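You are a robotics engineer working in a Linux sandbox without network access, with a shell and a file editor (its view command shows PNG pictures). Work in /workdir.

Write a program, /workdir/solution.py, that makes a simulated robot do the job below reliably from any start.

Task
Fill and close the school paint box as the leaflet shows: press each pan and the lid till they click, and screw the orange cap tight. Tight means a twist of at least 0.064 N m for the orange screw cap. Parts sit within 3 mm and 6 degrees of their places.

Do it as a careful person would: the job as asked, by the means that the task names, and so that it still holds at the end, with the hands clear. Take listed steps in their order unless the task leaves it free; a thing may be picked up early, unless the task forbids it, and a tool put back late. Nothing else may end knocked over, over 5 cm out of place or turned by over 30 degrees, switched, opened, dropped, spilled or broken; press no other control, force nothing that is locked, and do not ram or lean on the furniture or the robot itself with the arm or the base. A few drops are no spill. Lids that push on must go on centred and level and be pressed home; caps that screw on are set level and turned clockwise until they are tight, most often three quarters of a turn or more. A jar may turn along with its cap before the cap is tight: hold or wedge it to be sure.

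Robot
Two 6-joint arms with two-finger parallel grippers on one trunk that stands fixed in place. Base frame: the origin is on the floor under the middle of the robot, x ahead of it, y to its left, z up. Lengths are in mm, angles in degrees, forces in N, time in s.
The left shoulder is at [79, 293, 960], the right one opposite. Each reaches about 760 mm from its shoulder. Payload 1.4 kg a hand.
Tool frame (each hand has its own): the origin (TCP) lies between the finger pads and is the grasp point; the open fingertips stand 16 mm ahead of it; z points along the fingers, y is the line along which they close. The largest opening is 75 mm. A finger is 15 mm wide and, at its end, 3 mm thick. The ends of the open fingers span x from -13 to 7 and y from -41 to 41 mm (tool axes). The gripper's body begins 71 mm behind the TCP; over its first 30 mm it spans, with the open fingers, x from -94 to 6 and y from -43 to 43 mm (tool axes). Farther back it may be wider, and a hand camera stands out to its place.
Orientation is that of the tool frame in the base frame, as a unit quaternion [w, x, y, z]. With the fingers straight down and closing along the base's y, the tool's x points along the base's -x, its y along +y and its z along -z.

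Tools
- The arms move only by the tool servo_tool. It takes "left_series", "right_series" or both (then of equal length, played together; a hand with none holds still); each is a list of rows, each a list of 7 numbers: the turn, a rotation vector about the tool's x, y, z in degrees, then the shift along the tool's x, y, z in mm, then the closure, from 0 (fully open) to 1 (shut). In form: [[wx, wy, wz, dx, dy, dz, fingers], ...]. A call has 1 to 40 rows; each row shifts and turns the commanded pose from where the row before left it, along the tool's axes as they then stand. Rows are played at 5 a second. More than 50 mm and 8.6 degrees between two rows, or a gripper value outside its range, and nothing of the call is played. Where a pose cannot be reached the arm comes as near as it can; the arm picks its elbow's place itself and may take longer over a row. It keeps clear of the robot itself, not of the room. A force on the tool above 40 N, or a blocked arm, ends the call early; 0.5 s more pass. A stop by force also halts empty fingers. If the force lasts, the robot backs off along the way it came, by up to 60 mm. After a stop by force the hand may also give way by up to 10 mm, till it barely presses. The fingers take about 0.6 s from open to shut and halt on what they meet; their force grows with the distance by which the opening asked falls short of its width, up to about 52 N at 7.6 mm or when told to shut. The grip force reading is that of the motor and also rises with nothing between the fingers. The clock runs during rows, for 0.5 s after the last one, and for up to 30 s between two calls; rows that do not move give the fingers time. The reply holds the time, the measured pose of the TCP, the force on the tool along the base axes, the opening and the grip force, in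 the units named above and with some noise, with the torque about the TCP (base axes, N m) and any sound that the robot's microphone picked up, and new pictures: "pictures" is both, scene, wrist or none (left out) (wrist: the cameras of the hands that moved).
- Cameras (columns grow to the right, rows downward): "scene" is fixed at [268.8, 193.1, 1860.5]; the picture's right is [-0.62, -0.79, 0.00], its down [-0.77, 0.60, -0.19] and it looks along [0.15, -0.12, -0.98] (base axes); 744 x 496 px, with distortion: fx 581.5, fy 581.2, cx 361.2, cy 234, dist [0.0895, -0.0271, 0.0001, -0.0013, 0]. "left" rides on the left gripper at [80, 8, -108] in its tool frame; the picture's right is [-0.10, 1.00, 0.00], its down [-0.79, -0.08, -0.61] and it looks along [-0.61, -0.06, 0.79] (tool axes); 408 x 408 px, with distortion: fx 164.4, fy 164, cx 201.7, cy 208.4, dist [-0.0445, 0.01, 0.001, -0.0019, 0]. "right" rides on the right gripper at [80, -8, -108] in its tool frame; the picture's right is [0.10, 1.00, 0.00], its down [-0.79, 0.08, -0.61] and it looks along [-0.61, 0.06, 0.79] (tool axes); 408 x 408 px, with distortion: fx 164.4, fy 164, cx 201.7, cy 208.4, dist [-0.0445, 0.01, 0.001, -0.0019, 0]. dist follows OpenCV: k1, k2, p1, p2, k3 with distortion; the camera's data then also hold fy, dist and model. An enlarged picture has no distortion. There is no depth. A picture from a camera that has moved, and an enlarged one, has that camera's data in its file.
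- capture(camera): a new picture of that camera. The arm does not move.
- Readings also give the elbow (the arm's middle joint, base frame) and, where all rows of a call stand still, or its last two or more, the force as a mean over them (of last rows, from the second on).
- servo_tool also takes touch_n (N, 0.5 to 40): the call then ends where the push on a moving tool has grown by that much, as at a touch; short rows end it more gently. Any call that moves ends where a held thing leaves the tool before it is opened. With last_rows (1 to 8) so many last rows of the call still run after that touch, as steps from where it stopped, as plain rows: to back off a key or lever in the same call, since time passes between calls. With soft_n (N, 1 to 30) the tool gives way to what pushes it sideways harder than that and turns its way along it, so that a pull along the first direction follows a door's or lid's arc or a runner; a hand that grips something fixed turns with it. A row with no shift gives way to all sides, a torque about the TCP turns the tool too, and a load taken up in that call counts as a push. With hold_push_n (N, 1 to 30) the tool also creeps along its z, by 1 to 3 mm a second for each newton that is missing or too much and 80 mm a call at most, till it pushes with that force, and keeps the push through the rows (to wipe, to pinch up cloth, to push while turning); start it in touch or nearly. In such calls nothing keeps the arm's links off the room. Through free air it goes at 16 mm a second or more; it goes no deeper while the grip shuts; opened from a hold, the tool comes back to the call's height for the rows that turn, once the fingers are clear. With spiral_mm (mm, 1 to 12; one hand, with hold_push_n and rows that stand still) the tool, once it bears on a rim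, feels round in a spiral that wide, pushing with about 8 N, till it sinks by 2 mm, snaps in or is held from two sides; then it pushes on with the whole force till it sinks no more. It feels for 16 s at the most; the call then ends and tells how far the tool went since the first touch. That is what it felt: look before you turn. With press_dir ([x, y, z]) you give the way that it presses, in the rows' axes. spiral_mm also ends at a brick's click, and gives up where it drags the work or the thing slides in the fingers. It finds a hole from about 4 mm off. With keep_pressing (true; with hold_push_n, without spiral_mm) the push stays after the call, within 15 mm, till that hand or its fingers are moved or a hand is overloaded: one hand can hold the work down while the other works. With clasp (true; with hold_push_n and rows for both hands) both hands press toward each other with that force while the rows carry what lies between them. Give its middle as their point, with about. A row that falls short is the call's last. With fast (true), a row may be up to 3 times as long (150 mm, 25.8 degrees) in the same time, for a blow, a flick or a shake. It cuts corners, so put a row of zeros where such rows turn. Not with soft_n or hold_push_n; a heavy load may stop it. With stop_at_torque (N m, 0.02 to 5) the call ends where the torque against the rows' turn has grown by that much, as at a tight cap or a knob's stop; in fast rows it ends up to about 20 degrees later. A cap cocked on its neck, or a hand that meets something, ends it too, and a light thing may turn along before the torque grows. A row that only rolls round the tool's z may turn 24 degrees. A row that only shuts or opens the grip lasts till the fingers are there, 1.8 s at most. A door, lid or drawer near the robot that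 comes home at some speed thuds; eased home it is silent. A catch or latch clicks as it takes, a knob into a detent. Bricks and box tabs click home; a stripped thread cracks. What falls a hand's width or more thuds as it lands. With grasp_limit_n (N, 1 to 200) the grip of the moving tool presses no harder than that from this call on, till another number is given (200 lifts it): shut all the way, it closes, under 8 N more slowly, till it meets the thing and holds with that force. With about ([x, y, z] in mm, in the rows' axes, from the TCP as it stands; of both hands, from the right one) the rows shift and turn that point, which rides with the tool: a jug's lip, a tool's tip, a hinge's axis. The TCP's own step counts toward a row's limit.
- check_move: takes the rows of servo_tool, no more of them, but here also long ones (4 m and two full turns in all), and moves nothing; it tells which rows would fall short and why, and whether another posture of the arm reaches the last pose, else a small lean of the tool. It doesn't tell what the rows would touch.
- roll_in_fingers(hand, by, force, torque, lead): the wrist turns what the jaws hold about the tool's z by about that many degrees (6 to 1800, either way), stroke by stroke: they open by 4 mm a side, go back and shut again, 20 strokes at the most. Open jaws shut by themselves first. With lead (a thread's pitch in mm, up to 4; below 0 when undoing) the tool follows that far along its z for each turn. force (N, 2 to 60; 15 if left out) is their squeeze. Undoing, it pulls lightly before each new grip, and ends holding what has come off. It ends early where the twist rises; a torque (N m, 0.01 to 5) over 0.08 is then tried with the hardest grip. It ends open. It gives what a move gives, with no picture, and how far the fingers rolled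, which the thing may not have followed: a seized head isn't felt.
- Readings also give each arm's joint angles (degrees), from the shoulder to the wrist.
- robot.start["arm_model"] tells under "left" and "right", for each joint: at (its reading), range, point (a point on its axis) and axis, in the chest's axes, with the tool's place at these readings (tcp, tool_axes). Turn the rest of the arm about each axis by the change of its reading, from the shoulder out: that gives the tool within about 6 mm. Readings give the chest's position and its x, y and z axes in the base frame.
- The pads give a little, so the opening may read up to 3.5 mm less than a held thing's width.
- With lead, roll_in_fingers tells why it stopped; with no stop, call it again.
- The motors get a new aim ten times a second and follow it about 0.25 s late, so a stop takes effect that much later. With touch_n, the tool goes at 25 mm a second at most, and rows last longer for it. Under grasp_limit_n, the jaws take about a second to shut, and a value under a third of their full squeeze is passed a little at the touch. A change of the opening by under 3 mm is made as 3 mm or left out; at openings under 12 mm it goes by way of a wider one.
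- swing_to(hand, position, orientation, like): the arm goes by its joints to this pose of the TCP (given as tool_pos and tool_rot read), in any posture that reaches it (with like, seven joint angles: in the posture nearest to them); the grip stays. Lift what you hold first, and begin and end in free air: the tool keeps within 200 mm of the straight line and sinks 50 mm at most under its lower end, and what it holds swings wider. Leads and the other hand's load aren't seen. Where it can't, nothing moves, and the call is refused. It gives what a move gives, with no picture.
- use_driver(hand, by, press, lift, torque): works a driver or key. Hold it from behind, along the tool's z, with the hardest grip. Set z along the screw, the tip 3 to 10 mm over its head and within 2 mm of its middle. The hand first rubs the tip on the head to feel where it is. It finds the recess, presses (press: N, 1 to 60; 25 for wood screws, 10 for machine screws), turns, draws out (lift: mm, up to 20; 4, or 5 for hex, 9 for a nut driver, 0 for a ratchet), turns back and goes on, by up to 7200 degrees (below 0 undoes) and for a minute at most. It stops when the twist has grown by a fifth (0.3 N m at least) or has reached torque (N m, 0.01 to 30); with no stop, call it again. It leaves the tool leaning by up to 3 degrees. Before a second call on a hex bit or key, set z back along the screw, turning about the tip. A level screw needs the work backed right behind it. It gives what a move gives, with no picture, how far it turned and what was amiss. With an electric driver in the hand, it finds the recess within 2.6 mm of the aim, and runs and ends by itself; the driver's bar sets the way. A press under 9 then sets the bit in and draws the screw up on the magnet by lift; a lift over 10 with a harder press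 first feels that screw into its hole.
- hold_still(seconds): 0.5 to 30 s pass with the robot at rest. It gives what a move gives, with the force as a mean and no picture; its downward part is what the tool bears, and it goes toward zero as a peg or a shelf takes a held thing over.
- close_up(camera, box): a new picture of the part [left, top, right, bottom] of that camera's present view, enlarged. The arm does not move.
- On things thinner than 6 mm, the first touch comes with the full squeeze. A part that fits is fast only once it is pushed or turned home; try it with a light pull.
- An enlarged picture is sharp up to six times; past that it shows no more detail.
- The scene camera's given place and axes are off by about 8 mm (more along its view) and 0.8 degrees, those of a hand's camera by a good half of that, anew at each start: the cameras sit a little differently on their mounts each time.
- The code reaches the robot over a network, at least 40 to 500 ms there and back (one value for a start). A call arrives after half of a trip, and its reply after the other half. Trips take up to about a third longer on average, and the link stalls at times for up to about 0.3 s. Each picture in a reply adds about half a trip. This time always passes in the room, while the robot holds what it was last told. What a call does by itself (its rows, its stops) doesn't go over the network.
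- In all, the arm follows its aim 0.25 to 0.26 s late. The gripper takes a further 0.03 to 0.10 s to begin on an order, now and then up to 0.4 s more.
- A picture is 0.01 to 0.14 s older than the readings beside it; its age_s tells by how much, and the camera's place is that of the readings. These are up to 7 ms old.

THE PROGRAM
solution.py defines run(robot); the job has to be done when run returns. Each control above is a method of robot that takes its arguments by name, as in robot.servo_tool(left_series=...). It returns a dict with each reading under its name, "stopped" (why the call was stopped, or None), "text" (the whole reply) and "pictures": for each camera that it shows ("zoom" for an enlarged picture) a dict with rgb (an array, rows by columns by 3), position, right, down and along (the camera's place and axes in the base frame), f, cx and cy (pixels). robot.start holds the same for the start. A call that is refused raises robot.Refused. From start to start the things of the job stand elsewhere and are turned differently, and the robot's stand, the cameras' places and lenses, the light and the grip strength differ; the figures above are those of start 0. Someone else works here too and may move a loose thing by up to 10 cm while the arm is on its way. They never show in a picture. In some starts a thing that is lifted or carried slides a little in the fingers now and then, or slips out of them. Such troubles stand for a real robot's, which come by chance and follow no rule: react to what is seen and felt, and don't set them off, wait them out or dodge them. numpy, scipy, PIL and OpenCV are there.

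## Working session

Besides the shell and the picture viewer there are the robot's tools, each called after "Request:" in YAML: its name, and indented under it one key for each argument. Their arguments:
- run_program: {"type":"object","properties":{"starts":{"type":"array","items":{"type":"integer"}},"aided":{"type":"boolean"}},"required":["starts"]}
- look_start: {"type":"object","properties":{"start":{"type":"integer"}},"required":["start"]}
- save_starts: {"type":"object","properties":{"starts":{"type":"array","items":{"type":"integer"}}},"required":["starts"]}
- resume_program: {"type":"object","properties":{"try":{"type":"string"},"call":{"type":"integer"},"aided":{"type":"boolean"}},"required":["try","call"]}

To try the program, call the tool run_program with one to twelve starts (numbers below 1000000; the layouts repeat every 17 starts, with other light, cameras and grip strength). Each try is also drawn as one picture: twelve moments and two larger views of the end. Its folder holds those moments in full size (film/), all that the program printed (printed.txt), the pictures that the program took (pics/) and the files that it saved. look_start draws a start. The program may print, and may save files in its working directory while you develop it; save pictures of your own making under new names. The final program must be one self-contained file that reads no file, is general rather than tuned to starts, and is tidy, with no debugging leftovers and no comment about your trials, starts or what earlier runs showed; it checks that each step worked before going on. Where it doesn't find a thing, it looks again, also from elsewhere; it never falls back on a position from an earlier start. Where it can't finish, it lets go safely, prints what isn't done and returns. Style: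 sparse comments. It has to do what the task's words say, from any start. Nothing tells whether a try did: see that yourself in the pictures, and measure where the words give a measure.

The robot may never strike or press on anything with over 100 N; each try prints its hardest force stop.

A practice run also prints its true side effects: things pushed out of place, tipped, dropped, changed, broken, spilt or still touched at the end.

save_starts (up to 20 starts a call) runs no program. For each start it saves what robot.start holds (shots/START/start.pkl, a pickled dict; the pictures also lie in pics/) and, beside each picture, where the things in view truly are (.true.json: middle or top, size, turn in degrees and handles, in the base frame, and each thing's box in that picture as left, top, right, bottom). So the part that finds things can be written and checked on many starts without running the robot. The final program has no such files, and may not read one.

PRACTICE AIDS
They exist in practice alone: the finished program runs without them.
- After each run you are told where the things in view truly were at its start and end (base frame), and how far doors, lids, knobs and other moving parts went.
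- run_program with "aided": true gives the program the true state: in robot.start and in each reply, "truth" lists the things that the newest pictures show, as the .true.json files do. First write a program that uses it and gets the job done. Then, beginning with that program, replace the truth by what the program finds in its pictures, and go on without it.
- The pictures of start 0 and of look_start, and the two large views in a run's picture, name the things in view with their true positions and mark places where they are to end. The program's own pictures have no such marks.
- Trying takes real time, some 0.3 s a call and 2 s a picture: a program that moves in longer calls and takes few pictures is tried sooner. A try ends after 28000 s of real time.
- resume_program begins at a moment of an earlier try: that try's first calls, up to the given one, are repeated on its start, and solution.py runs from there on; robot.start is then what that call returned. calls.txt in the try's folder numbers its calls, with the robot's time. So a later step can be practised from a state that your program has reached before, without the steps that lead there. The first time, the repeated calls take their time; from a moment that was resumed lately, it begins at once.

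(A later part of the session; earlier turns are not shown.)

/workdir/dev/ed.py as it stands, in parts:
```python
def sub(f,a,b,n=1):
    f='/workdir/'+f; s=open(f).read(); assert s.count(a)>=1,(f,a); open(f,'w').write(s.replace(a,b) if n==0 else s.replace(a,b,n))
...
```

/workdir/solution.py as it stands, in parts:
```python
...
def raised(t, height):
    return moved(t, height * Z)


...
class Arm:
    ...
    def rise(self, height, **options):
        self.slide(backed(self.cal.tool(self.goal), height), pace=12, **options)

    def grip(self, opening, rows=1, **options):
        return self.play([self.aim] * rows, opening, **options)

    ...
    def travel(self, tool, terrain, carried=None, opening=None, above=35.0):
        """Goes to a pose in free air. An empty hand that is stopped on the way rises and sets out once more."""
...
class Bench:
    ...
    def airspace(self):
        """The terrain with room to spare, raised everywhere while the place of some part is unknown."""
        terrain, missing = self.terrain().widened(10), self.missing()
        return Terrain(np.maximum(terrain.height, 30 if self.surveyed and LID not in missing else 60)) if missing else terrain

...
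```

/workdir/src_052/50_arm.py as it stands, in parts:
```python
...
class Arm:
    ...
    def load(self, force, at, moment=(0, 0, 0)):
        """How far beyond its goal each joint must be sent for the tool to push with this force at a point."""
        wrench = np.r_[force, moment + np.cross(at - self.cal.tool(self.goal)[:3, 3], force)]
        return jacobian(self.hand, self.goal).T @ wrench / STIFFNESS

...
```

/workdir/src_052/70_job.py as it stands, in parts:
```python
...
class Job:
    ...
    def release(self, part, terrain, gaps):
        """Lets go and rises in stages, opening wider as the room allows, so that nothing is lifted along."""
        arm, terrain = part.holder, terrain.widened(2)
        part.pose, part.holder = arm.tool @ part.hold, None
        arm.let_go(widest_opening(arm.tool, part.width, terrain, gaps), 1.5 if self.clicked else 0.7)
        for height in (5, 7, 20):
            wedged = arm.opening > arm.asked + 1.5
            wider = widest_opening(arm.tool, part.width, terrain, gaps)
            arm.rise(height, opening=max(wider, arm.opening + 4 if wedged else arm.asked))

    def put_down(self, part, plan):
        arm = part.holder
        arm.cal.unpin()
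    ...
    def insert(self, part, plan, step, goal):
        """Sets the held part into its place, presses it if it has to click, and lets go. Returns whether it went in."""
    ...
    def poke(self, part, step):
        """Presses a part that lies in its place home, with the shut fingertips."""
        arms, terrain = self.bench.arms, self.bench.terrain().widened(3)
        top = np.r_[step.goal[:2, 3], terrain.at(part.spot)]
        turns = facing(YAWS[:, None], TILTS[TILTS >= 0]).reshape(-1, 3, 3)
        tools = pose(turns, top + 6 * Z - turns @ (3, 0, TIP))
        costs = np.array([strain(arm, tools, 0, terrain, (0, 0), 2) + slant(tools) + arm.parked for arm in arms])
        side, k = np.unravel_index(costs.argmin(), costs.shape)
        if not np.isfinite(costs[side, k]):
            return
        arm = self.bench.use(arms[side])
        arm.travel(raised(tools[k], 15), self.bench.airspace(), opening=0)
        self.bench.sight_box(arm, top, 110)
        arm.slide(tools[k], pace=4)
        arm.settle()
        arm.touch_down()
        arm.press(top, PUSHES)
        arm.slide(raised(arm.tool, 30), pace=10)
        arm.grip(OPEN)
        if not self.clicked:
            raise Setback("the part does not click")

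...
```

```bash
cd /workdir; cat > dev/m337.py <<'E'
import sys,glob,cv2,numpy as np,os
r=sys.argv[1]; a,b=float(sys.argv[2]),float(sys.argv[3])
calls=[l.split() for l in open(r+'/calls.txt')]; T={int(c[0]):float(c[1]) for c in calls}
fs=sorted((int(os.path.basename(f).split('_')[0]),f) for f in glob.glob(r+'/pics/*_zoom.png'))
print(len(fs),fs[0][0],fs[-1][0],len(calls))
sel=[(n,f) for n,f in fs if a<=T.get(n,-1)<=b]; print(len(sel))
ims=[]
S=int(sys.argv[4]) if len(sys.argv)>4 else 200; W=1600//S
for n,f in sel[:W*W]:
    im=cv2.resize(cv2.imread(f),(S,S),interpolation=cv2.INTER_AREA); im=(255*(im/np.quantile(im,.995)).clip(0,1)**.8).astype('u1')
    cv2.putText(im,f'{n} {T[n]:.0f}',(3,14),0,.5,(0,255,255),2); ims.append(im)
ims+=[0*ims[0]]*(-len(ims)%W)
cv2.imwrite('pics/a.png',np.vstack([np.hstack(ims[i:i+W]) for i in range(0,len(ims),W)]))
E
python dev/m337.py runs/052_start337 1060 1340; ls runs/052_start337/pics | sed 's/_.*//' | sort -nu | tr '\n' ' ' | cut -c1-900
```

```text
414 3 1444 1375
45
000 003 007 010 011 013 016 018 021 024 026 030 033 036 038 042 046 049 052 053 055 056 059 060 063 064 068 069 072 073 075 077 079 080 083 085 089 092 094 097 101 103 105 108 110 112 115 117 119 122 124 126 129 131 133 135 138 140 142 144 147 149 151 153 157 159 162 164 166 168 171 173 176 182 185 187 190 195 199 202 206 219 221 223 226 230 235 238 240 241 247 248 250 251 253 254 256 257 260 261 264 265 276 281 284 287 289 300 302 304 307 311 315 318 320 331 333 335 336 339 341 344 345 348 350 353 356 360 363 365 375 378 380 385 388 391 394 396 397 401 402 405 406 408 409 421 436 437 439 440 442 443 445 458 463 468 473 476 479 480 483 484 486 487 489 490 492 493 496 497 509 511 516 519 524 527 530 541 543 546 548 553 558 562 565 569 570 573 574 576 577 579 580 582 583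 586 587 598 603 607 609 612 616 617 620 632 634 636 640 644 649 652 654 655 660 661 663 664 666 667 670 671 674 675 677 
```

View /workdir/pics/a.png

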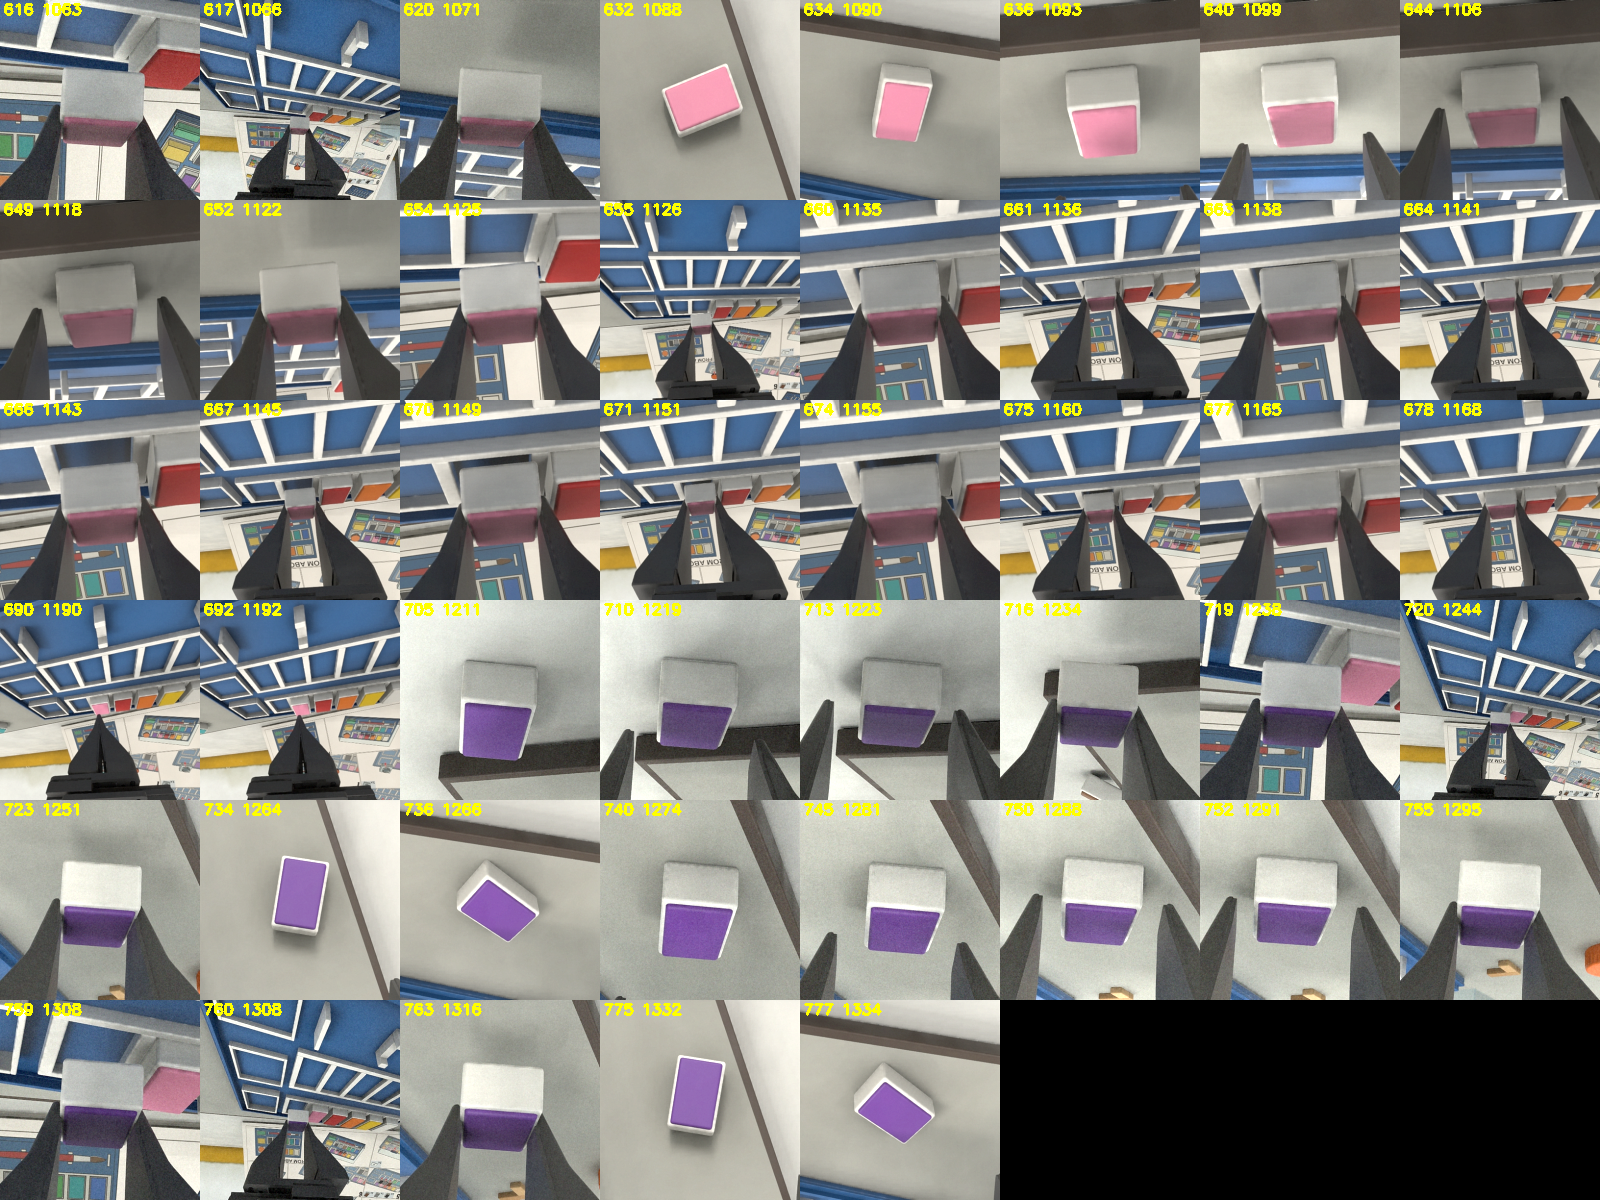

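```bash
cd /workdir; python - <<'E'
import glob,os,json
r='runs/052_start337'
calls=[l.split() for l in open(r+'/calls.txt')]
cu=[c for c in calls if c[-1]=='close_up']
fs=sorted(int(os.path.basename(f).split('_')[0]) for f in glob.glob(r+'/pics/*_zoom.png'))
print(len(cu),len(fs))
m=dict(zip(fs,cu))
for n in (655,674,675,677,678,690,692,705): print(n,m[n])
a=int(m[678][0]); b=int(m[705][0])
for c in calls[a-1:b]: print(c)
print(json.load(open(r+'/pics/678_zoom.json')))
E
python - <<'E'
import cv2,numpy as np
r='/workdir/runs/052_start337/'
ims=[cv2.resize(cv2.imread(r+f'pics/{n}_zoom.png'),(530,530)) for n in (655,674,675,677,678,690)]
ims=[(255*(im/np.quantile(im,.995)).clip(0,1)**.8).astype('u1') for im in ims]
cv2.imwrite('/workdir/pics/a.png',np.vstack([np.hstack(ims[:3]),np.hstack(ims[3:])]))
E
grep -h "pressed clicks\|let_go 2[0-9]" runs/050_start320/trace.txt | cut -c1-140 | head -30; cat src/25_hand.py | head -60; cat src/30_box.py | head -50
```

```text
414 414
655 ['600', '1038.0', 's', 'close_up']
674 ['618', '1066.2', 's', 'close_up']
675 ['619', '1066.8', 's', 'close_up']
677 ['621', '1071.2', 's', 'close_up']
678 ['622', '1071.8', 's', 'close_up']
690 ['634', '1090.0', 's', 'close_up']
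692 ['636', '1092.6', 's', 'close_up']
705 ['648', '1116.6', 's', 'close_up']
['622', '1071.8', 's', 'close_up']
['623', '1073.9', 's', 'servo_tool']
['624', '1075.6', 's', 'servo_tool']
['625', '1077.6', 's', 'servo_tool']
['626', '1080.2', 's', 'servo_tool']
['627', '1081.3', 's', 'servo_tool']
['628', '1082.8', 's', 'servo_tool']
['629', '1084.1', 's', 'servo_tool']
['630', '1085.5', 's', 'servo_tool']
['631', '1087.0', 's', 'servo_tool']
['632', '1088.1', 's', 'swing_to']
['633', '1089.7', 's', 'servo_tool']
['634', '1090.0', 's', 'close_up']
['635', '1092.1', 's', 'hold_still']
['636', '1092.6', 's', 'close_up']
['637', '1095.2', 's', 'servo_tool']
['638', '1096.5', 's', 'servo_tool']
['639', '1097.8', 's', 'servo_tool']
['640', '1099.1', 's', 'servo_tool']
['641', '1100.6', 's', 'servo_tool']
['642', '1102.4', 's', 'servo_tool']
['643', '1103.9', 's', 'servo_tool']
['644', '1106.2', 's', 'servo_tool']
['645', '1107.8', 's', 'servo_tool']
['646', '1113.4', 's', 'servo_tool']
['647', '1116.1', 's', 'servo_tool']
['648', '1116.6', 's', 'close_up']
{'position': [491.6, 37.6, 815.6], 'right': [0.1976, 0.9775, 0.0734], 'down': [0.1029, -0.0952, 0.9901], 'along': [0.9748, -0.1882, -0.1194], 'f': 382.8, 'cx': 194.8, 'cy': 256.7, 'age_s': 0.033}
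[625|128]   pressed clicks 1 [ 0.  -0.9 17.9] [ 3. -5.  1.]
[625|128]   let_go 29.0 [ 0.  -0.9 17.9] [ 3. -5.  1.] at [30.7 95.6 21.9] yaw -1 w 20.8
[778|158]   pressed clicks 1 [-2.4 -0.1 21.6] [ 6. 12. -2.]
[778|158]   let_go 25.5 [-2.4 -0.1 21.6] [ 6. 12. -2.] at [33.9 68.4 18.6] yaw 0 w 20.8
[799|159]   pressed clicks 2 [-0.8  0.2 17.7] [ 0. 13. -1.]
[911|182]   pressed clicks 3 [ 1.9 -1.2 13.9] [ 0.  7. -5.]
[911|182]   let_go 25.5 [ 1.9 -1.2 13.9] [ 0.  7. -5.] at [32.6 38.4 22.5] yaw 0 w 20.8
[1051|213]   pressed clicks 3 [-5.4 -1.2 21.4] [ 9. 15.  5.]
[1051|213]   let_go 25.5 [-5.4 -1.2 21.4] [ 9. 15.  5.] at [33.3 12.  17.1] yaw -1 w 20.8
[1072|214]   pressed clicks 4 [-1.3 -0.1 12.7] [-3.  1. -1.]
[1190|239]   pressed clicks 4 [-2.3 -0.3 21.1] [16. 12.  1.]
[1190|239]   let_go 25.5 [-2.3 -0.3 21.1] [16. 12.  1.] at [ 31.7 -17.9  17.6] yaw 0 w 20.8
[1220|240]   pressed clicks 5 [ 0.5 -1.2 13.5] [-3.  1.  1.]
[1294|259]   pressed clicks 6 [ 1.8  2.  13.7] [-11.  13.  -2.]
[1294|259]   let_go 25.5 [ 1.8  2.  13.7] [-11.  13.  -2.] at [ 29.9 -44.7  21. ] yaw 0 w 20.8
[1454|291]   pressed clicks 7 [ 2.4 -1.4 13.2] [ 3. 35. -8.]
[1572|313]   pressed clicks 8 [ 0.8 -0.1 14. ] [-12.   3.   3.]
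[1684|334]   pressed clicks 9 [-1.2 -0.3 17.7] [ 2. 26. -7.]
[1792|354]   pressed clicks 10 [ 4.5 -1.3 13.8] [  2.  32. -14.]
[1854|367]   pressed clicks 11 [ 1.3 -0.1 15. ] [ 4. 13.  1.]
[1907|381]   pressed clicks 12 [ 1.5  1.7 14. ] [-1. 16.  5.]
[1907|381]   let_go 25.5 [ 1.5  1.7 14. ] [-1. 16.  5.] at [-23.  -42.8  22.5] yaw 0 w 20.8
[3214|681]   pressed clicks 13 [-4.  -0.9 22.5] [13.  4. -3.]


# ---------------------------------------------------------------- the gripper's shape

OPEN, TIP = 75.0, 16.0
# Cross-sections of a finger in tool axes: z, least x, greatest x, thickness.
FINGER = np.array([[16, -4.3, 5, 3.3], [9, -11.1, 5.5, 4.3], [2, -17.1, 6, 5.1], [-8, -23.8, 6.7, 6.3],
                   [-22, -32.2, 7.5, 9], [-35, -60, 8, 14], [-57, -96, 8, 21]])


def finger_sections(opening):
    """Corner points of both fingers: side, section, corner, xyz."""
    return np.array([[corners((x0, side * opening / 2, z), (x1, side * (opening / 2 + thick), z))[::2]
                      for z, x0, x1, thick in FINGER] for side in (-1, 1)])


def finger_outline(opening):
    """The open fingers' outline as their own camera sees it."""
    lines = []
    for side, finger in zip((-1, 1), finger_sections(opening)):
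        back, front = finger[:5, 0], finger[:4, 3]
        lines += [Edges.line(a, b, Z - X, -1, 2.5) for a, b in zip(back, back[1:])]
        lines += [Edges.line(a, b, side * Y, -1, 1.5) for a, b in zip(front, front[1:])]
        lines += [Edges.line(finger[0, 2], finger[0, 0], Z, -1, 1.8), Edges.line(finger[0, 2], finger[0, 3], Z, -1, 1)]
    return Edges.join(lines)


def hand_points(opening):
    """Points all over the side of the hand that comes near things: fingers, body, camera and wrist."""
    sections = finger_sections(opening)
    levels = np.r_[16:2:-3.5, 2:-22:-6, -22:-58:-11.6]
    shares = np.interp(-levels, -FINGER[:, 0], np.arange(len(FINGER)))
    low, part = np.minimum(shares.astype(int), len(FINGER) - 2), shares[:, None, None]
    rings = sections[:, low] * (1 - part + low[:, None, None]) + sections[:, low + 1] * (part - low[:, None, None])
    flanks = (rings[:, :, :2] + rings[:, :, 2:]) / 2
    body = list(itertools.product((-96, -70, -44, -18, 8), (-46, -28, -9, 9, 28, 46), (-66,)))
    body += list(itertools.product((-96, -44, 8), (-46, 46), (-105, -165)))
    camera = list(itertools.product((30, 55, 78, 101), (-20, -7, 7, 20), (-99,)))
    camera += list(itertools.product((101,), (-20, 0, 20), (-124,)))
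    return np.r_[rings.reshape(-1, 3), flanks.reshape(-1, 3), body, camera]


# ---------------------------------------------------------------- the box

PAN_ROWS, PAN_COLUMNS = (42.0, -14.0), 96.0 - 28 * np.arange(6)
PAN_SLOT = (33.0, 23.0)
FRAMES = {"well": ((39.0, -88.0, 13.1), (35.2, 35.2)),
          "dabber": ((-9.0, -88.0, 10.0), (28.0, 38.0)),
          "eraser": ((-51.0, -88.0, 9.0), (20.0, 42.0))}
BRUSH_LINE = -53.0
POSTS = [((BRUSH_LINE, y, 20.0), (16.0, 3.0)) for y in (107.5, -51.5)] + \
        [((BRUSH_LINE + side * 6.5, y, 19.0), (3.0, 6.0)) for y in (58.0, -2.0) for side in (-1, 1)]


def box_tops():
    """The top faces of the white frames, as (centre, size, 1 for a face or -1 for a hole in it)."""
    tops = [((x, 26.0, 10.0), (39.0, 173.0), 1) for x in PAN_ROWS]
    tops += [((x, y, 10.0), PAN_SLOT, -1) for x in PAN_ROWS for y in PAN_COLUMNS]
    for centre, size in FRAMES.values():
        tops += [(centre, np.add(size, 4), 1), (centre, size, -1)]
    return [(np.array(c), np.array(s), k) for c, s, k in tops + [(c, s, 1) for c, s in POSTS]]


BOX_EDGES = Edges.join([Edges.rectangle(c, s, k, 4.0, 0.5) for c, s, k in box_tops()])
BOX_HALF = np.array([75.0, 120.0])


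def over_box(point, margin=0.0):
    return bool((abs(point[:2]) < BOX_HALF + margin).all())


def grid(low, high, height, cell):
    xs, ys = np.meshgrid(np.arange(low[0], high[0], cell), np.arange(low[1], high[1], cell), indexing="ij")
    return np.stack([xs, ys, np.full(xs.shape, height)], -1)


def top_view(view, points):
    """The picture's colours at a grid of points, and where these are in sight."""
    uv, depth = view.pixels(points)
    return view.sample(view.rgb, uv), (view.sample(view.clear, uv) > 0.99) & (depth > 20)


def box_guesses(view, reach, cell):
    """Likely poses of the box within reach of where it is thought to be, by its blue and white pattern."""
    half = BOX_HALF + 15
    rgb, seen = top_view(view, grid(-half - reach, half + reach, 9, cell))
    if not seen.any():
        return []
    blue = np.clip((rgb[..., 2] - rgb[..., 0]) / (rgb[..., 2] + rgb[..., 0] + 8), 0, 0.5)
    blue = cv2.GaussianBlur(((blue - blue[seen].mean()) * seen).astype(np.float32), (0, 0), 1)
```

View /workdir/pics/a.png

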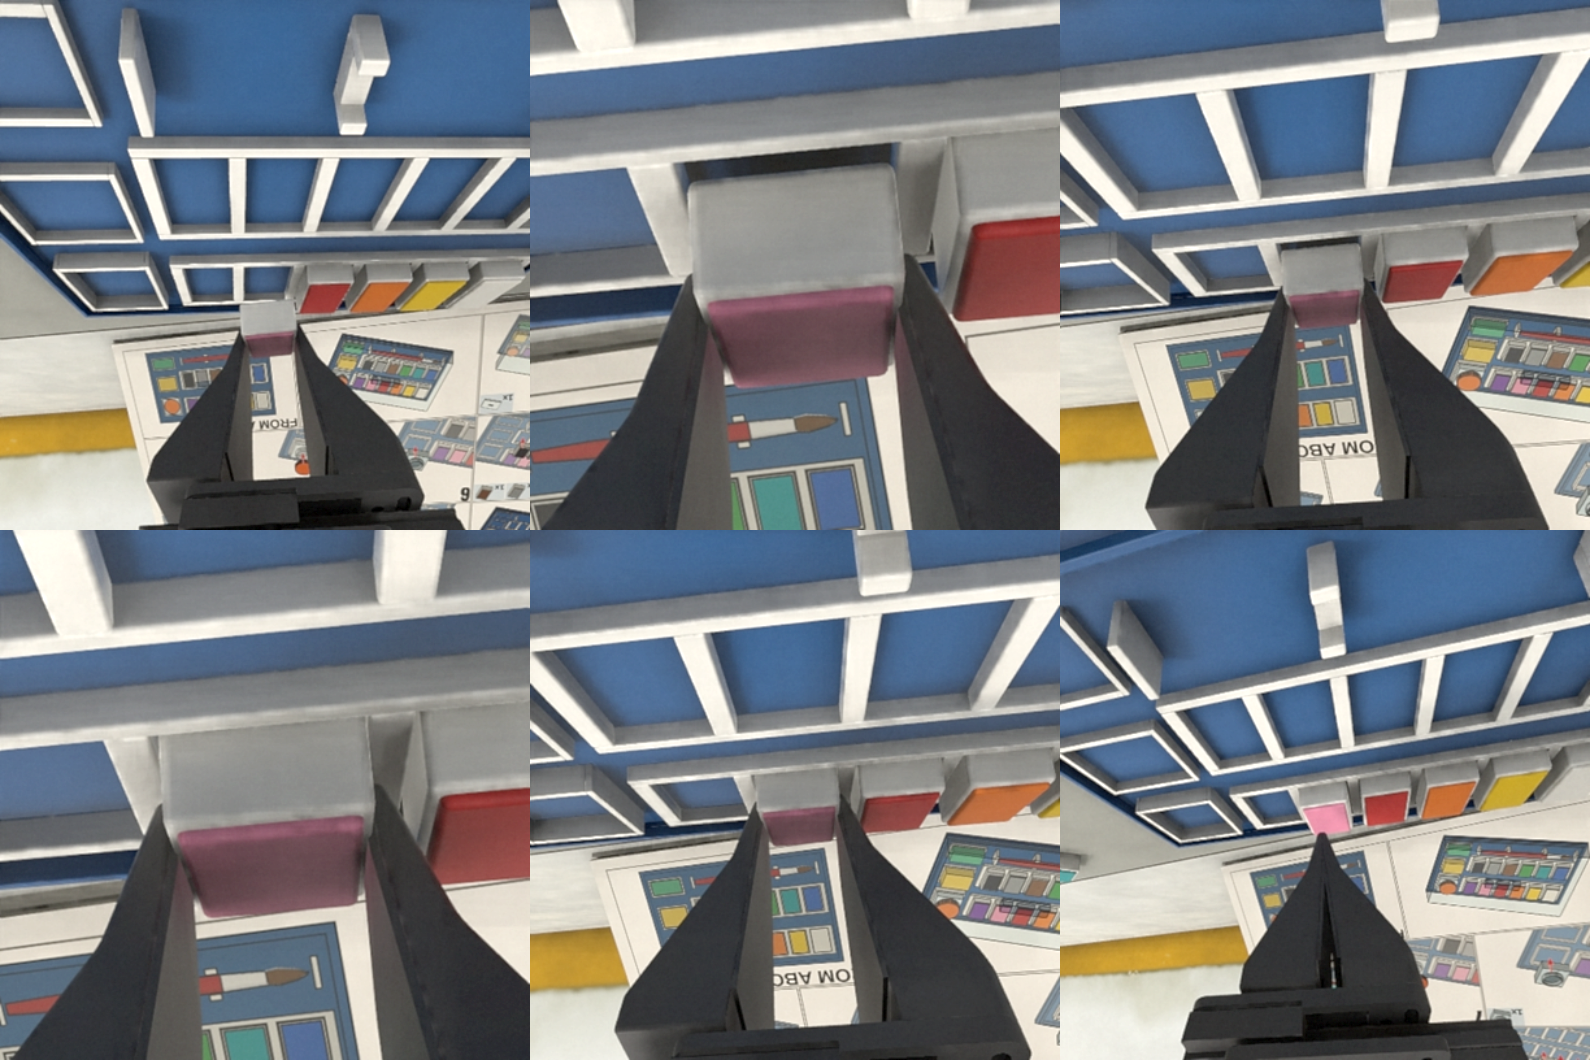

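```bash
cd /workdir; cat > /tmp/e.py <<'E'
import sys; sys.path.insert(0,'dev')
from ed import *
sub('src/70_job.py','''        arm.travel(raised(tools[k], 15), self.bench.airspace(), opening=0)
''','''        arm.travel(raised(tools[k], 20), self.bench.airspace(), opening=min(arm.asked, 34))
        arm.grip(0)
''')
sub('src/70_job.py','''        """Presses a part that lies in its place home, with the shut fingertips."""''','''        """Presses a part that lies in its place home with the fingertips, which shut only once they are above it."""''')
sub('src/70_job.py','''            arm.rise(height, opening=max(wider, arm.opening + 4 if wedged else arm.asked))
''','''            arm.rise(height, opening=max(wider, arm.opening + 4 if wedged else arm.asked))
        if arm.adrift:  # it will sag as it is anchored
            arm.rise(18, may_stop=True)
''')
E
python /tmp/e.py; python dev/build.py; diff solution_052.py solution.py; timeout 200 python dev/z9.py | tail -1; awk 'length>130' solution.py | wc -l; ls runs | grep -c "start\(354\|371\|388\|405\|34[4-9]\)$"
```

```text
2406 lines
2203a2204,2205
>         if arm.adrift:  # it will sag as it is anchored
>             arm.rise(18, may_stop=True)
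2298c2300
<         """Presses a part that lies in its place home, with the shut fingertips."""
---
>         """Presses a part that lies in its place home with the fingertips, which shut only once they are above it."""
2308c2310,2311
<         arm.travel(raised(tools[k], 15), self.bench.airspace(), opening=0)
---
>         arm.travel(raised(tools[k], 20), self.bench.airspace(), opening=min(arm.asked, 34))
>         arm.grip(0)
0.5485403537750244 5.243428984387085 False [np.True_, np.True_, np.True_, np.True_, np.True_, np.True_, np.True_]
4
0
```

Request:
run_program:
  starts: [354,371,388,405,344,345,346,347,348,349]
  aided: false

```text
start 354: the program ran to its end; ended at 2095 s after 1555 calls; force stops 0; side effects: none; picture: runs/053_start354/film.png
truly, at the start (base frame, mm): paint brush middle [501.0, 320.0, 764.0], turned -90.0 degrees; yellow dabber middle [442.0, 462.0, 758.0], turned -90.0 degrees; green eraser middle [442.0, 295.0, 759.0], turned -106.0 degrees; square water well middle [373.0, 383.0, 752.0], turned 103.0 degrees; white paint pan middle [671.0, -247.0, 759.0], turned -131.0 degrees; yellow paint pan middle [401.0, -217.0, 751.0], turned 169.0 degrees; orange paint pan middle [396.0, -275.0, 751.0], turned -139.0 degrees; red paint pan middle [628.0, -373.0, 759.0], turned 90.0 degrees; pink paint pan middle [537.0, -281.0, 759.0], turned 58.0 degrees; purple paint pan middle [389.0, -343.0, 747.0], turned 70.0 degrees; blue paint pan middle [619.0, -270.0, 759.0], turned 34.0 degrees; teal paint pan middle [649.0, -194.0, 759.0], turned -152.0 degrees; green paint pan middle [542.0, -139.0, 759.0], turned 92.0 degrees; brown paint pan middle [579.0, -387.0, 754.0], turned 161.0 degrees; grey paint pan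 middle [593.0, -156.0, 759.0], turned -170.0 degrees; black paint pan middle [462.0, -255.0, 759.0], turned -118.0 degrees
truly, at the end (base frame, mm): paint brush middle [522.0, 68.0, 768.0], turned -89.0 degrees; yellow dabber middle [567.0, -49.0, 765.0], turned 90.0 degrees; green eraser middle [526.0, -50.0, 763.0], turned -90.0 degrees; square water well middle [616.0, -48.0, 768.0], turned 178.0 degrees; white paint pan middle [617.0, 136.0, 764.0], turned -90.0 degrees; yellow paint pan middle [618.0, 108.0, 764.0], turned 90.0 degrees; orange paint pan middle [618.0, 80.0, 764.0], turned 90.0 degrees; red paint pan middle [618.0, 52.0, 764.0], turned 90.0 degrees; pink paint pan middle [618.0, 24.0, 764.0], turned 91.0 degrees; purple paint pan middle [618.0, -4.0, 764.0], turned 91.0 degrees; blue paint pan middle [561.0, 136.0, 764.0], turned -89.0 degrees; teal paint pan middle [562.0, 108.0, 764.0], turned -90.0 degrees; green paint pan middle [562.0, 80.0, 764.0], turned 90.0 degrees; brown paint pan middle [562.0, 52.0, 764.0], turned -89.0 degrees; grey paint pan middle [562.0, 24.0, 764.0], turned -90.0 degrees; black paint pan middle [562.0, -4.0, 764.0], turned -89.0 degrees

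start 371: the program ran to its end; ended at 2032 s after 1538 calls; force stops 0; side effects: none; picture: runs/053_start371/film.png
truly, at the start (base frame, mm): paint brush middle [500.0, 320.0, 764.0], turned -90.0 degrees; yellow dabber middle [442.0, 462.0, 758.0], turned -90.0 degrees; green eraser middle [442.0, 295.0, 759.0], turned -106.0 degrees; square water well middle [373.0, 383.0, 752.0], turned 103.0 degrees; white paint pan middle [671.0, -247.0, 759.0], turned -131.0 degrees; yellow paint pan middle [401.0, -217.0, 751.0], turned 169.0 degrees; orange paint pan middle [396.0, -275.0, 751.0], turned -139.0 degrees; red paint pan middle [628.0, -373.0, 759.0], turned 90.0 degrees; pink paint pan middle [537.0, -281.0, 759.0], turned 58.0 degrees; purple paint pan middle [389.0, -343.0, 747.0], turned 70.0 degrees; blue paint pan middle [619.0, -270.0, 759.0], turned 34.0 degrees; teal paint pan middle [649.0, -194.0, 759.0], turned -152.0 degrees; green paint pan middle [542.0, -139.0, 759.0], turned 92.0 degrees; brown paint pan middle [580.0, -386.0, 754.0], turned 161.0 degrees; grey paint pan middle [593.0, -156.0, 759.0], turned -169.0 degrees; black paint pan middle [462.0, -255.0, 759.0], turned -118.0 degrees
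truly, at the end (base frame, mm): paint brush middle [522.0, 69.0, 768.0], turned -90.0 degrees; yellow dabber middle [566.0, -48.0, 765.0], turned 91.0 degrees; green eraser middle [524.0, -47.0, 763.0], turned -90.0 degrees; square water well middle [615.0, -47.0, 768.0], turned 178.0 degrees; white paint pan middle [618.0, 137.0, 764.0], turned -90.0 degrees; yellow paint pan middle [618.0, 109.0, 764.0], turned 89.0 degrees; orange paint pan middle [618.0, 81.0, 764.0], turned 90.0 degrees; red paint pan middle [618.0, 53.0, 764.0], turned 90.0 degrees; pink paint pan middle [618.0, 25.0, 764.0], turned 90.0 degrees; purple paint pan middle [618.0, -3.0, 764.0], turned 91.0 degrees; blue paint pan middle [562.0, 137.0, 764.0], turned 90.0 degrees; teal paint pan middle [562.0, 109.0, 764.0], turned -90.0 degrees; green paint pan middle [562.0, 81.0, 764.0], turned 90.0 degrees; brown paint pan middle [562.0, 53.0, 764.0], turned -90.0 degrees; grey paint pan middle [562.0, 25.0, 764.0], turned -90.0 degrees; black paint pan middle [562.0, -3.0, 764.0], turned -90.0 degrees

start 388: the program ran to its end; ended at 2395 s after 1636 calls; force stops 0; side effects: none; picture: runs/053_start388/film.png
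truly, at the start (base frame, mm): paint brush middle [500.0, 320.0, 764.0], turned -90.0 degrees; yellow dabber middle [442.0, 462.0, 758.0], turned -90.0 degrees; green eraser middle [442.0, 295.0, 759.0], turned -106.0 degrees; square water well middle [373.0, 383.0, 752.0], turned 103.0 degrees; white paint pan middle [671.0, -247.0, 759.0], turned -131.0 degrees; yellow paint pan middle [401.0, -217.0, 751.0], turned 169.0 degrees; orange paint pan middle [396.0, -275.0, 751.0], turned -139.0 degrees; red paint pan middle [628.0, -373.0, 759.0], turned 90.0 degrees; pink paint pan middle [537.0, -281.0, 759.0], turned 58.0 degrees; purple paint pan middle [389.0, -343.0, 747.0], turned 70.0 degrees; blue paint pan middle [619.0, -270.0, 759.0], turned 34.0 degrees; teal paint pan middle [649.0, -194.0, 759.0], turned -152.0 degrees; green paint pan middle [542.0, -139.0, 759.0], turned 92.0 degrees; brown paint pan middle [580.0, -386.0, 754.0], turned 161.0 degrees; grey paint pan middle [593.0, -156.0, 759.0], turned -169.0 degrees; black paint pan middle [462.0, -255.0, 759.0], turned -118.0 degrees
truly, at the end (base frame, mm): paint brush middle [524.0, 68.0, 768.0], turned -90.0 degrees; yellow dabber middle [567.0, -47.0, 765.0], turned 89.0 degrees; green eraser middle [525.0, -47.0, 763.0], turned -90.0 degrees; square water well middle [616.0, -48.0, 768.0], turned 178.0 degrees; white paint pan middle [619.0, 137.0, 764.0], turned -91.0 degrees; yellow paint pan middle [619.0, 109.0, 764.0], turned 90.0 degrees; orange paint pan middle [619.0, 81.0, 764.0], turned 90.0 degrees; red paint pan middle [619.0, 53.0, 764.0], turned 89.0 degrees; pink paint pan middle [619.0, 25.0, 764.0], turned 90.0 degrees; purple paint pan middle [619.0, -3.0, 764.0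], turned 90.0 degrees; blue paint pan middle [563.0, 137.0, 764.0], turned -90.0 degrees; teal paint pan middle [563.0, 109.0, 764.0], turned -90.0 degrees; green paint pan middle [563.0, 81.0, 764.0], turned 90.0 degrees; brown paint pan middle [563.0, 53.0, 764.0], turned -90.0 degrees; grey paint pan middle [563.0, 25.0, 764.0], turned -90.0 degrees; black paint pan middle [563.0, -3.0, 764.0], turned -90.0 degrees

start 405: the program ran to its end; ended at 2407 s after 1509 calls; force stops 0; side effects: none; picture: runs/053_start405/film.png
truly, at the start (base frame, mm): paint brush middle [501.0, 320.0, 764.0], turned -90.0 degrees; yellow dabber middle [442.0, 462.0, 758.0], turned -90.0 degrees; green eraser middle [442.0, 295.0, 759.0], turned -106.0 degrees; square water well middle [373.0, 383.0, 752.0], turned 103.0 degrees; white paint pan middle [671.0, -247.0, 759.0], turned -131.0 degrees; yellow paint pan middle [401.0, -217.0, 751.0], turned 169.0 degrees; orange paint pan middle [396.0, -275.0, 751.0], turned -139.0 degrees; red paint pan middle [628.0, -373.0, 759.0], turned 90.0 degrees; pink paint pan middle [537.0, -281.0, 759.0], turned 58.0 degrees; purple paint pan middle [389.0, -343.0, 747.0], turned 70.0 degrees; blue paint pan middle [619.0, -270.0, 759.0], turned 34.0 degrees; teal paint pan middle [649.0, -194.0, 759.0], turned -152.0 degrees; green paint pan middle [542.0, -139.0, 759.0], turned 92.0 degrees; brown paint pan middle [579.0, -387.0, 754.0], turned 161.0 degrees; grey paint pan middle [593.0, -156.0, 759.0], turned -170.0 degrees; black paint pan middle [462.0, -255.0, 759.0], turned -118.0 degrees
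truly, at the end (base frame, mm): paint brush middle [523.0, 67.0, 768.0], turned -90.0 degrees; yellow dabber middle [566.0, -49.0, 765.0], turned 91.0 degrees; green eraser middle [524.0, -49.0, 763.0], turned -90.0 degrees; square water well middle [615.0, -48.0, 768.0], turned 178.0 degrees; white paint pan middle [618.0, 136.0, 764.0], turned 90.0 degrees; yellow paint pan middle [618.0, 108.0, 764.0], turned 90.0 degrees; orange paint pan middle [618.0, 80.0, 764.0], turned 90.0 degrees; red paint pan middle [618.0, 52.0, 764.0], turned 90.0 degrees; pink paint pan middle [618.0, 24.0, 764.0], turned 91.0 degrees; purple paint pan middle [618.0, -4.0, 764.0], turned 91.0 degrees; blue paint pan middle [562.0, 136.0, 764.0], turned 90.0 degrees; teal paint pan middle [562.0, 108.0, 764.0], turned -90.0 degrees; green paint pan middle [562.0, 80.0, 764.0], turned 90.0 degrees; brown paint pan middle [562.0, 52.0, 764.0], turned -90.0 degrees; grey paint pan middle [562.0, 24.0, 764.0], turned -89.0 degrees; black paint pan middle [562.0, -4.0, 764.0], turned -90.0 degrees

start 344: the program ran to its end; ended at 1617 s after 1192 calls; force stops 0; side effects: none; picture: runs/053_start344/film.png
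truly, at the start (base frame, mm): paint brush middle [401.0, 270.0, 764.0], turned -90.0 degrees; yellow dabber middle [397.0, 429.0, 753.0], turned 159.0 degrees; green eraser middle [463.0, 205.0, 759.0], turned 124.0 degrees; square water well middle [259.0, 213.0, 752.0], turned 169.0 degrees; white paint pan middle [331.0, -279.0, 759.0], turned -14.0 degrees; yellow paint pan middle [377.0, -282.0, 759.0], turned 40.0 degrees; orange paint pan middle [487.0, -336.0, 759.0], turned 138.0 degrees; red paint pan middle [511.0, -268.0, 759.0], turned 135.0 degrees; pink paint pan middle [288.0, -410.0, 747.0], turned 122.0 degrees; purple paint pan middle [366.0, -189.0, 759.0], turned -70.0 degrees; blue paint pan middle [489.0, -203.0, 759.0], turned 13.0 degrees; teal paint pan middle [468.0, -423.0, 759.0], turned 149.0 degrees; green paint pan middle [312.0, -363.0, 756.0], turned 101.0 degrees; brown paint pan middle [561.0, -424.0, 759.0], turned 75.0 degrees; grey paint pan middle [421.0, -202.0, 759.0], turned 12.0 degrees; black paint pan middle [303.0, -192.0, 747.0], turned 162.0 degrees
truly, at the end (base frame, mm): paint brush middle [424.0, 20.0, 768.0], turned -90.0 degrees; yellow dabber middle [468.0, -97.0, 765.0], turned 90.0 degrees; green eraser middle [426.0, -97.0, 763.0], turned 90.0 degrees; square water well middle [515.0, -98.0, 768.0], turned 178.0 degrees; white paint pan middle [519.0, 87.0, 764.0], turned 90.0 degrees; yellow paint pan middle [519.0, 59.0, 764.0], turned 90.0 degrees; orange paint pan middle [519.0, 31.0, 764.0], turned 90.0 degrees; red paint pan middle [519.0, 3.0, 764.0], turned 90.0 degrees; pink paint pan middle [519.0, -25.0, 764.0], turned 90.0 degrees; purple paint pan middle [519.0, -53.0, 764.0], turned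 89.0 degrees; blue paint pan middle [463.0, 87.0, 764.0], turned 90.0 degrees; teal paint pan middle [463.0, 59.0, 764.0], turned -90.0 degrees; green paint pan middle [463.0, 31.0, 764.0], turned 90.0 degrees; brown paint pan middle [463.0, 3.0, 764.0], turned 92.0 degrees; grey paint pan middle [463.0, -25.0, 764.0], turned 90.0 degrees; black paint pan middle [463.0, -53.0, 764.0], turned -90.0 degrees

start 345: the program ran to its end; ended at 1565 s after 1164 calls; force stops 0; side effects: none; picture: runs/053_start345/film.png
truly, at the start (base frame, mm): paint brush middle [350.0, 370.0, 764.0], turned -90.0 degrees; yellow dabber middle [294.0, 227.0, 761.0], turned -33.0 degrees; green eraser middle [307.0, 153.0, 759.0], turned 25.0 degrees; square water well middle [251.0, 290.0, 758.0], turned -1.0 degrees; white paint pan middle [238.0, -143.0, 747.0], turned -42.0 degrees; yellow paint pan middle [363.0, -236.0, 759.0], turned 21.0 degrees; orange paint pan middle [497.0, -99.0, 759.0], turned 52.0 degrees; red paint pan middle [410.0, -95.0, 759.0], turned -90.0 degrees; pink paint pan middle [434.0, -223.0, 759.0], turned 150.0 degrees; purple paint pan middle [500.0, -163.0, 759.0], turned -28.0 degrees; blue paint pan middle [237.0, -200.0, 747.0], turned 154.0 degrees; teal paint pan middle [341.0, -323.0, 759.0], turned -96.0 degrees; green paint pan middle [284.0, -184.0, 759.0], turned -88.0 degrees; brown paint pan middle [241.0, -255.0, 747.0], turned 65.0 degrees; grey paint pan middle [306.0, -251.0, 759.0], turned -147.0 degrees; black paint pan middle [402.0, -290.0, 759.0], turned -115.0 degrees
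truly, at the end (base frame, mm): paint brush middle [373.0, 118.0, 768.0], turned -91.0 degrees; yellow dabber middle [418.0, 3.0, 765.0], turned -90.0 degrees; green eraser middle [374.0, 4.0, 763.0], turned -90.0 degrees; square water well middle [465.0, 2.0, 768.0], turned 0.0 degrees; white paint pan middle [468.0, 187.0, 764.0], turned -90.0 degrees; yellow paint pan middle [468.0, 159.0, 764.0], turned -90.0 degrees; orange paint pan middle [468.0, 131.0, 764.0], turned 89.0 degrees; red paint pan middle [468.0, 103.0, 764.0], turned -89.0 degrees; pink paint pan middle [468.0, 75.0, 764.0], turned -91.0 degrees; purple paint pan middle [468.0, 47.0, 764.0], turned 89.0 degrees; blue paint pan middle [412.0, 187.0, 764.0], turned -90.0 degrees; teal paint pan middle [412.0, 159.0, 764.0], turned -91.0 degrees; green paint pan middle [412.0, 131.0, 764.0], turned 90.0 degrees; brown paint pan middle [412.0, 103.0, 764.0], turned 90.0 degrees; grey paint pan middle [412.0, 75.0, 764.0], turned -90.0 degrees; black paint pan middle [412.0, 47.0, 764.0], turned -90.0 degrees

start 346: the program ran to its end; ended at 2081 s after 1518 calls; force stops 0; side effects: none; picture: runs/053_start346/film.png
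truly, at the start (base frame, mm): paint brush middle [501.0, 370.0, 764.0], turned -90.0 degrees; yellow dabber middle [426.0, 514.0, 758.0], turned -58.0 degrees; green eraser middle [460.0, 225.0, 759.0], turned -103.0 degrees; square water well middle [461.0, 372.0, 764.0], turned -107.0 degrees; white paint pan middle [525.0, -292.0, 759.0], turned 57.0 degrees; yellow paint pan middle [466.0, -299.0, 759.0], turned 92.0 degrees; orange paint pan middle [649.0, -241.0, 759.0], turned 117.0 degrees; red paint pan middle [586.0, -86.0, 759.0], turned 155.0 degrees; pink paint pan middle [523.0, -150.0, 759.0], turned -6.0 degrees; purple paint pan middle [572.0, -218.0, 759.0], turned 55.0 degrees; blue paint pan middle [579.0, -138.0, 759.0], turned -99.0 degrees; teal paint pan middle [422.0, -235.0, 759.0], turned -62.0 degrees; green paint pan middle [482.0, -96.0, 759.0], turned 47.0 degrees; brown paint pan middle [662.0, -102.0, 759.0], turned -69.0 degrees; grey paint pan middle [650.0, -166.0, 759.0], turned 69.0 degrees; black paint pan middle [424.0, -157.0, 759.0], turned -116.0 degrees
truly, at the end (base frame, mm): paint brush middle [522.0, 118.0, 768.0], turned -90.0 degrees; yellow dabber middle [568.0, 2.0, 765.0], turned -90.0 degrees; green eraser middle [525.0, 2.0, 763.0], turned -90.0 degrees; square water well middle [616.0, 2.0, 768.0], turned 178.0 degrees; white paint pan middle [617.0, 186.0, 764.0], turned -90.0 degrees; yellow paint pan middle [618.0, 158.0, 764.0], turned 90.0 degrees; orange paint pan middle [618.0, 130.0, 764.0], turned 90.0 degrees; red paint pan middle [618.0, 102.0, 764.0], turned 90.0 degrees; pink paint pan middle [618.0, 74.0, 764.0], turned -89.0 degrees; purple paint pan middle [618.0, 46.0, 764.0], turned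 90.0 degrees; blue paint pan middle [561.0, 186.0, 763.0], turned 91.0 degrees; teal paint pan middle [562.0, 158.0, 764.0], turned 91.0 degrees; green paint pan middle [562.0, 130.0, 764.0], turned 91.0 degrees; brown paint pan middle [562.0, 102.0, 764.0], turned -90.0 degrees; grey paint pan middle [562.0, 74.0, 764.0], turned 91.0 degrees; black paint pan middle [562.0, 46.0, 764.0], turned -90.0 degrees

start 347: the program ran to its end; ended at 1671 s after 1359 calls; force stops 0; side effects: none; picture: runs/053_start347/film.png
truly, at the start (base frame, mm): paint brush middle [451.0, 370.0, 764.0], turned -90.0 degrees; yellow dabber middle [532.0, 274.0, 761.0], turned -117.0 degrees; green eraser middle [391.0, 500.0, 759.0], turned -128.0 degrees; square water well middle [350.0, 266.0, 758.0], turned -166.0 degrees; white paint pan middle [397.0, -348.0, 751.0], turned 41.0 degrees; yellow paint pan middle [462.0, -272.0, 759.0], turned 178.0 degrees; orange paint pan middle [388.0, -120.0, 759.0], turned 100.0 degrees; red paint pan middle [546.0, -108.0, 759.0], turned 151.0 degrees; pink paint pan middle [483.0, -214.0, 759.0], turned -147.0 degrees; purple paint pan middle [594.0, -209.0, 759.0], turned -84.0 degrees; blue paint pan middle [466.0, -125.0, 759.0], turned -108.0 degrees; teal paint pan middle [564.0, -255.0, 759.0], turned -122.0 degrees; green paint pan middle [542.0, -200.0, 759.0], turned 62.0 degrees; brown paint pan middle [510.0, -308.0, 759.0], turned 109.0 degrees; grey paint pan middle [374.0, -210.0, 759.0], turned 47.0 degrees; black paint pan middle [340.0, -264.0, 747.0], turned 33.0 degrees
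truly, at the end (base frame, mm): paint brush middle [474.0, 117.0, 768.0], turned -90.0 degrees; yellow dabber middle [518.0, 1.0, 765.0], turned -90.0 degrees; green eraser middle [475.0, 2.0, 763.0], turned -90.0 degrees; square water well middle [565.0, 2.0, 768.0], turned 88.0 degrees; white paint pan middle [569.0, 185.0, 764.0], turned -90.0 degrees; yellow paint pan middle [569.0, 157.0, 764.0], turned -90.0 degrees; orange paint pan middle [569.0, 129.0, 764.0], turned 90.0 degrees; red paint pan middle [568.0, 101.0, 764.0], turned -90.0 degrees; pink paint pan middle [568.0, 73.0, 764.0], turned -90.0 degrees; purple paint pan middle [568.0, 45.0, 764.0], turned -90.0 degrees; blue paint pan middle [513.0, 186.0, 764.0], turned -90.0 degrees; teal paint pan middle [513.0, 158.0, 764.0], turned 90.0 degrees; green paint pan middle [513.0, 130.0, 764.0], turned -90.0 degrees; brown paint pan middle [512.0, 102.0, 764.0], turned -90.0 degrees; grey paint pan middle [512.0, 74.0, 764.0], turned 90.0 degrees; black paint pan middle [512.0, 46.0, 764.0], turned 90.0 degrees

start 348: the program ran to its end; ended at 2154 s after 1366 calls; force stops 0; side effects: none; picture: runs/053_start348/film.png
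truly, at the start (base frame, mm): paint brush middle [451.0, 320.0, 764.0], turned -90.0 degrees; yellow dabber middle [404.0, 464.0, 758.0], turned 65.0 degrees; green eraser middle [377.0, 237.0, 759.0], turned 113.0 degrees; square water well middle [407.0, 88.0, 764.0], turned -151.0 degrees; white paint pan middle [536.0, -346.0, 759.0], turned -45.0 degrees; yellow paint pan middle [355.0, -261.0, 747.0], turned 165.0 degrees; orange paint pan middle [598.0, -243.0, 759.0], turned -90.0 degrees; red paint pan middle [510.0, -145.0, 759.0], turned -90.0 degrees; pink paint pan middle [623.0, -335.0, 759.0], turned -7.0 degrees; purple paint pan middle [528.0, -220.0, 759.0], turned 85.0 degrees; blue paint pan middle [432.0, -246.0, 759.0], turned 150.0 degrees; teal paint pan middle [557.0, -266.0, 759.0], turned -180.0 degrees; green paint pan middle [343.0, -201.0, 747.0], turned 95.0 degrees; brown paint pan middle [608.0, -179.0, 759.0], turned 31.0 degrees; grey paint pan middle [351.0, -346.0, 747.0], turned -21.0 degrees; black paint pan middle [410.0, -162.0, 759.0], turned 128.0 degrees
truly, at the end (base frame, mm): paint brush middle [473.0, 67.0, 768.0], turned -90.0 degrees; yellow dabber middle [518.0, -48.0, 765.0], turned -90.0 degrees; green eraser middle [476.0, -48.0, 763.0], turned 89.0 degrees; square water well middle [565.0, -47.0, 768.0], turned -180.0 degrees; white paint pan middle [568.0, 136.0, 764.0], turned -90.0 degrees; yellow paint pan middle [568.0, 108.0, 764.0], turned 90.0 degrees; orange paint pan middle [568.0, 80.0, 764.0], turned 90.0 degrees; red paint pan middle [568.0, 52.0, 764.0], turned 90.0 degrees; pink paint pan middle [569.0, 24.0, 764.0], turned 90.0 degrees; purple paint pan middle [569.0, -4.0, 764.0],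 turned 91.0 degrees; blue paint pan middle [512.0, 136.0, 764.0], turned -90.0 degrees; teal paint pan middle [512.0, 108.0, 764.0], turned -90.0 degrees; green paint pan middle [512.0, 80.0, 764.0], turned 90.0 degrees; brown paint pan middle [512.0, 52.0, 763.0], turned 90.0 degrees; grey paint pan middle [513.0, 24.0, 764.0], turned 90.0 degrees; black paint pan middle [513.0, -4.0, 764.0], turned -90.0 degrees

start 349: the program ran to its end; ended at 2173 s after 1471 calls; force stops 0; side effects: none; picture: runs/053_start349/film.png
truly, at the start (base frame, mm): paint brush middle [451.0, 270.0, 764.0], turned -90.0 degrees; yellow dabber middle [384.0, 391.0, 761.0], turned -119.0 degrees; green eraser middle [580.0, 157.0, 759.0], turned 76.0 degrees; square water well middle [381.0, 289.0, 764.0], turned 21.0 degrees; white paint pan middle [518.0, -421.0, 759.0], turned 11.0 degrees; yellow paint pan middle [352.0, -188.0, 747.0], turned -33.0 degrees; orange paint pan middle [607.0, -272.0, 759.0], turned -134.0 degrees; red paint pan middle [351.0, -415.0, 747.0], turned 17.0 degrees; pink paint pan middle [573.0, -350.0, 759.0], turned -114.0 degrees; purple paint pan middle [446.0, -216.0, 759.0], turned 89.0 degrees; blue paint pan middle [437.0, -326.0, 759.0], turned -180.0 degrees; teal paint pan middle [521.0, -370.0, 759.0], turned 6.0 degrees; green paint pan middle [547.0, -254.0, 759.0], turned 17.0 degrees; brown paint pan middle [625.0, -196.0, 759.0], turned -5.0 degrees; grey paint pan middle [498.0, -265.0, 759.0], turned -91.0 degrees; black paint pan middle [338.0, -330.0, 747.0], turned -35.0 degrees
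truly, at the end (base frame, mm): paint brush middle [472.0, 20.0, 768.0], turned -90.0 degrees; yellow dabber middle [515.0, -97.0, 765.0], turned -90.0 degrees; green eraser middle [473.0, -97.0, 763.0], turned 90.0 degrees; square water well middle [564.0, -98.0, 768.0], turned 179.0 degrees; white paint pan middle [567.0, 86.0, 764.0], turned -90.0 degrees; yellow paint pan middle [567.0, 58.0, 764.0], turned -90.0 degrees; orange paint pan middle [567.0, 30.0, 764.0], turned -90.0 degrees; red paint pan middle [567.0, 2.0, 764.0], turned 90.0 degrees; pink paint pan middle [567.0, -26.0, 764.0], turned -90.0 degrees; purple paint pan middle [567.0, -54.0, 764.0], turned -90.0 degrees; blue paint pan middle [511.0, 86.0, 764.0], turned -90.0 degrees; teal paint pan middle [511.0, 58.0, 764.0], turned 90.0 degrees; green paint pan middle [511.0, 30.0, 764.0], turned 90.0 degrees; brown paint pan middle [511.0, 2.0, 764.0], turned 90.0 degrees; grey paint pan middle [511.0, -26.0, 764.0], turned -90.0 degrees; black paint pan middle [511.0, -54.0, 764.0], turned 90.0 degrees
```

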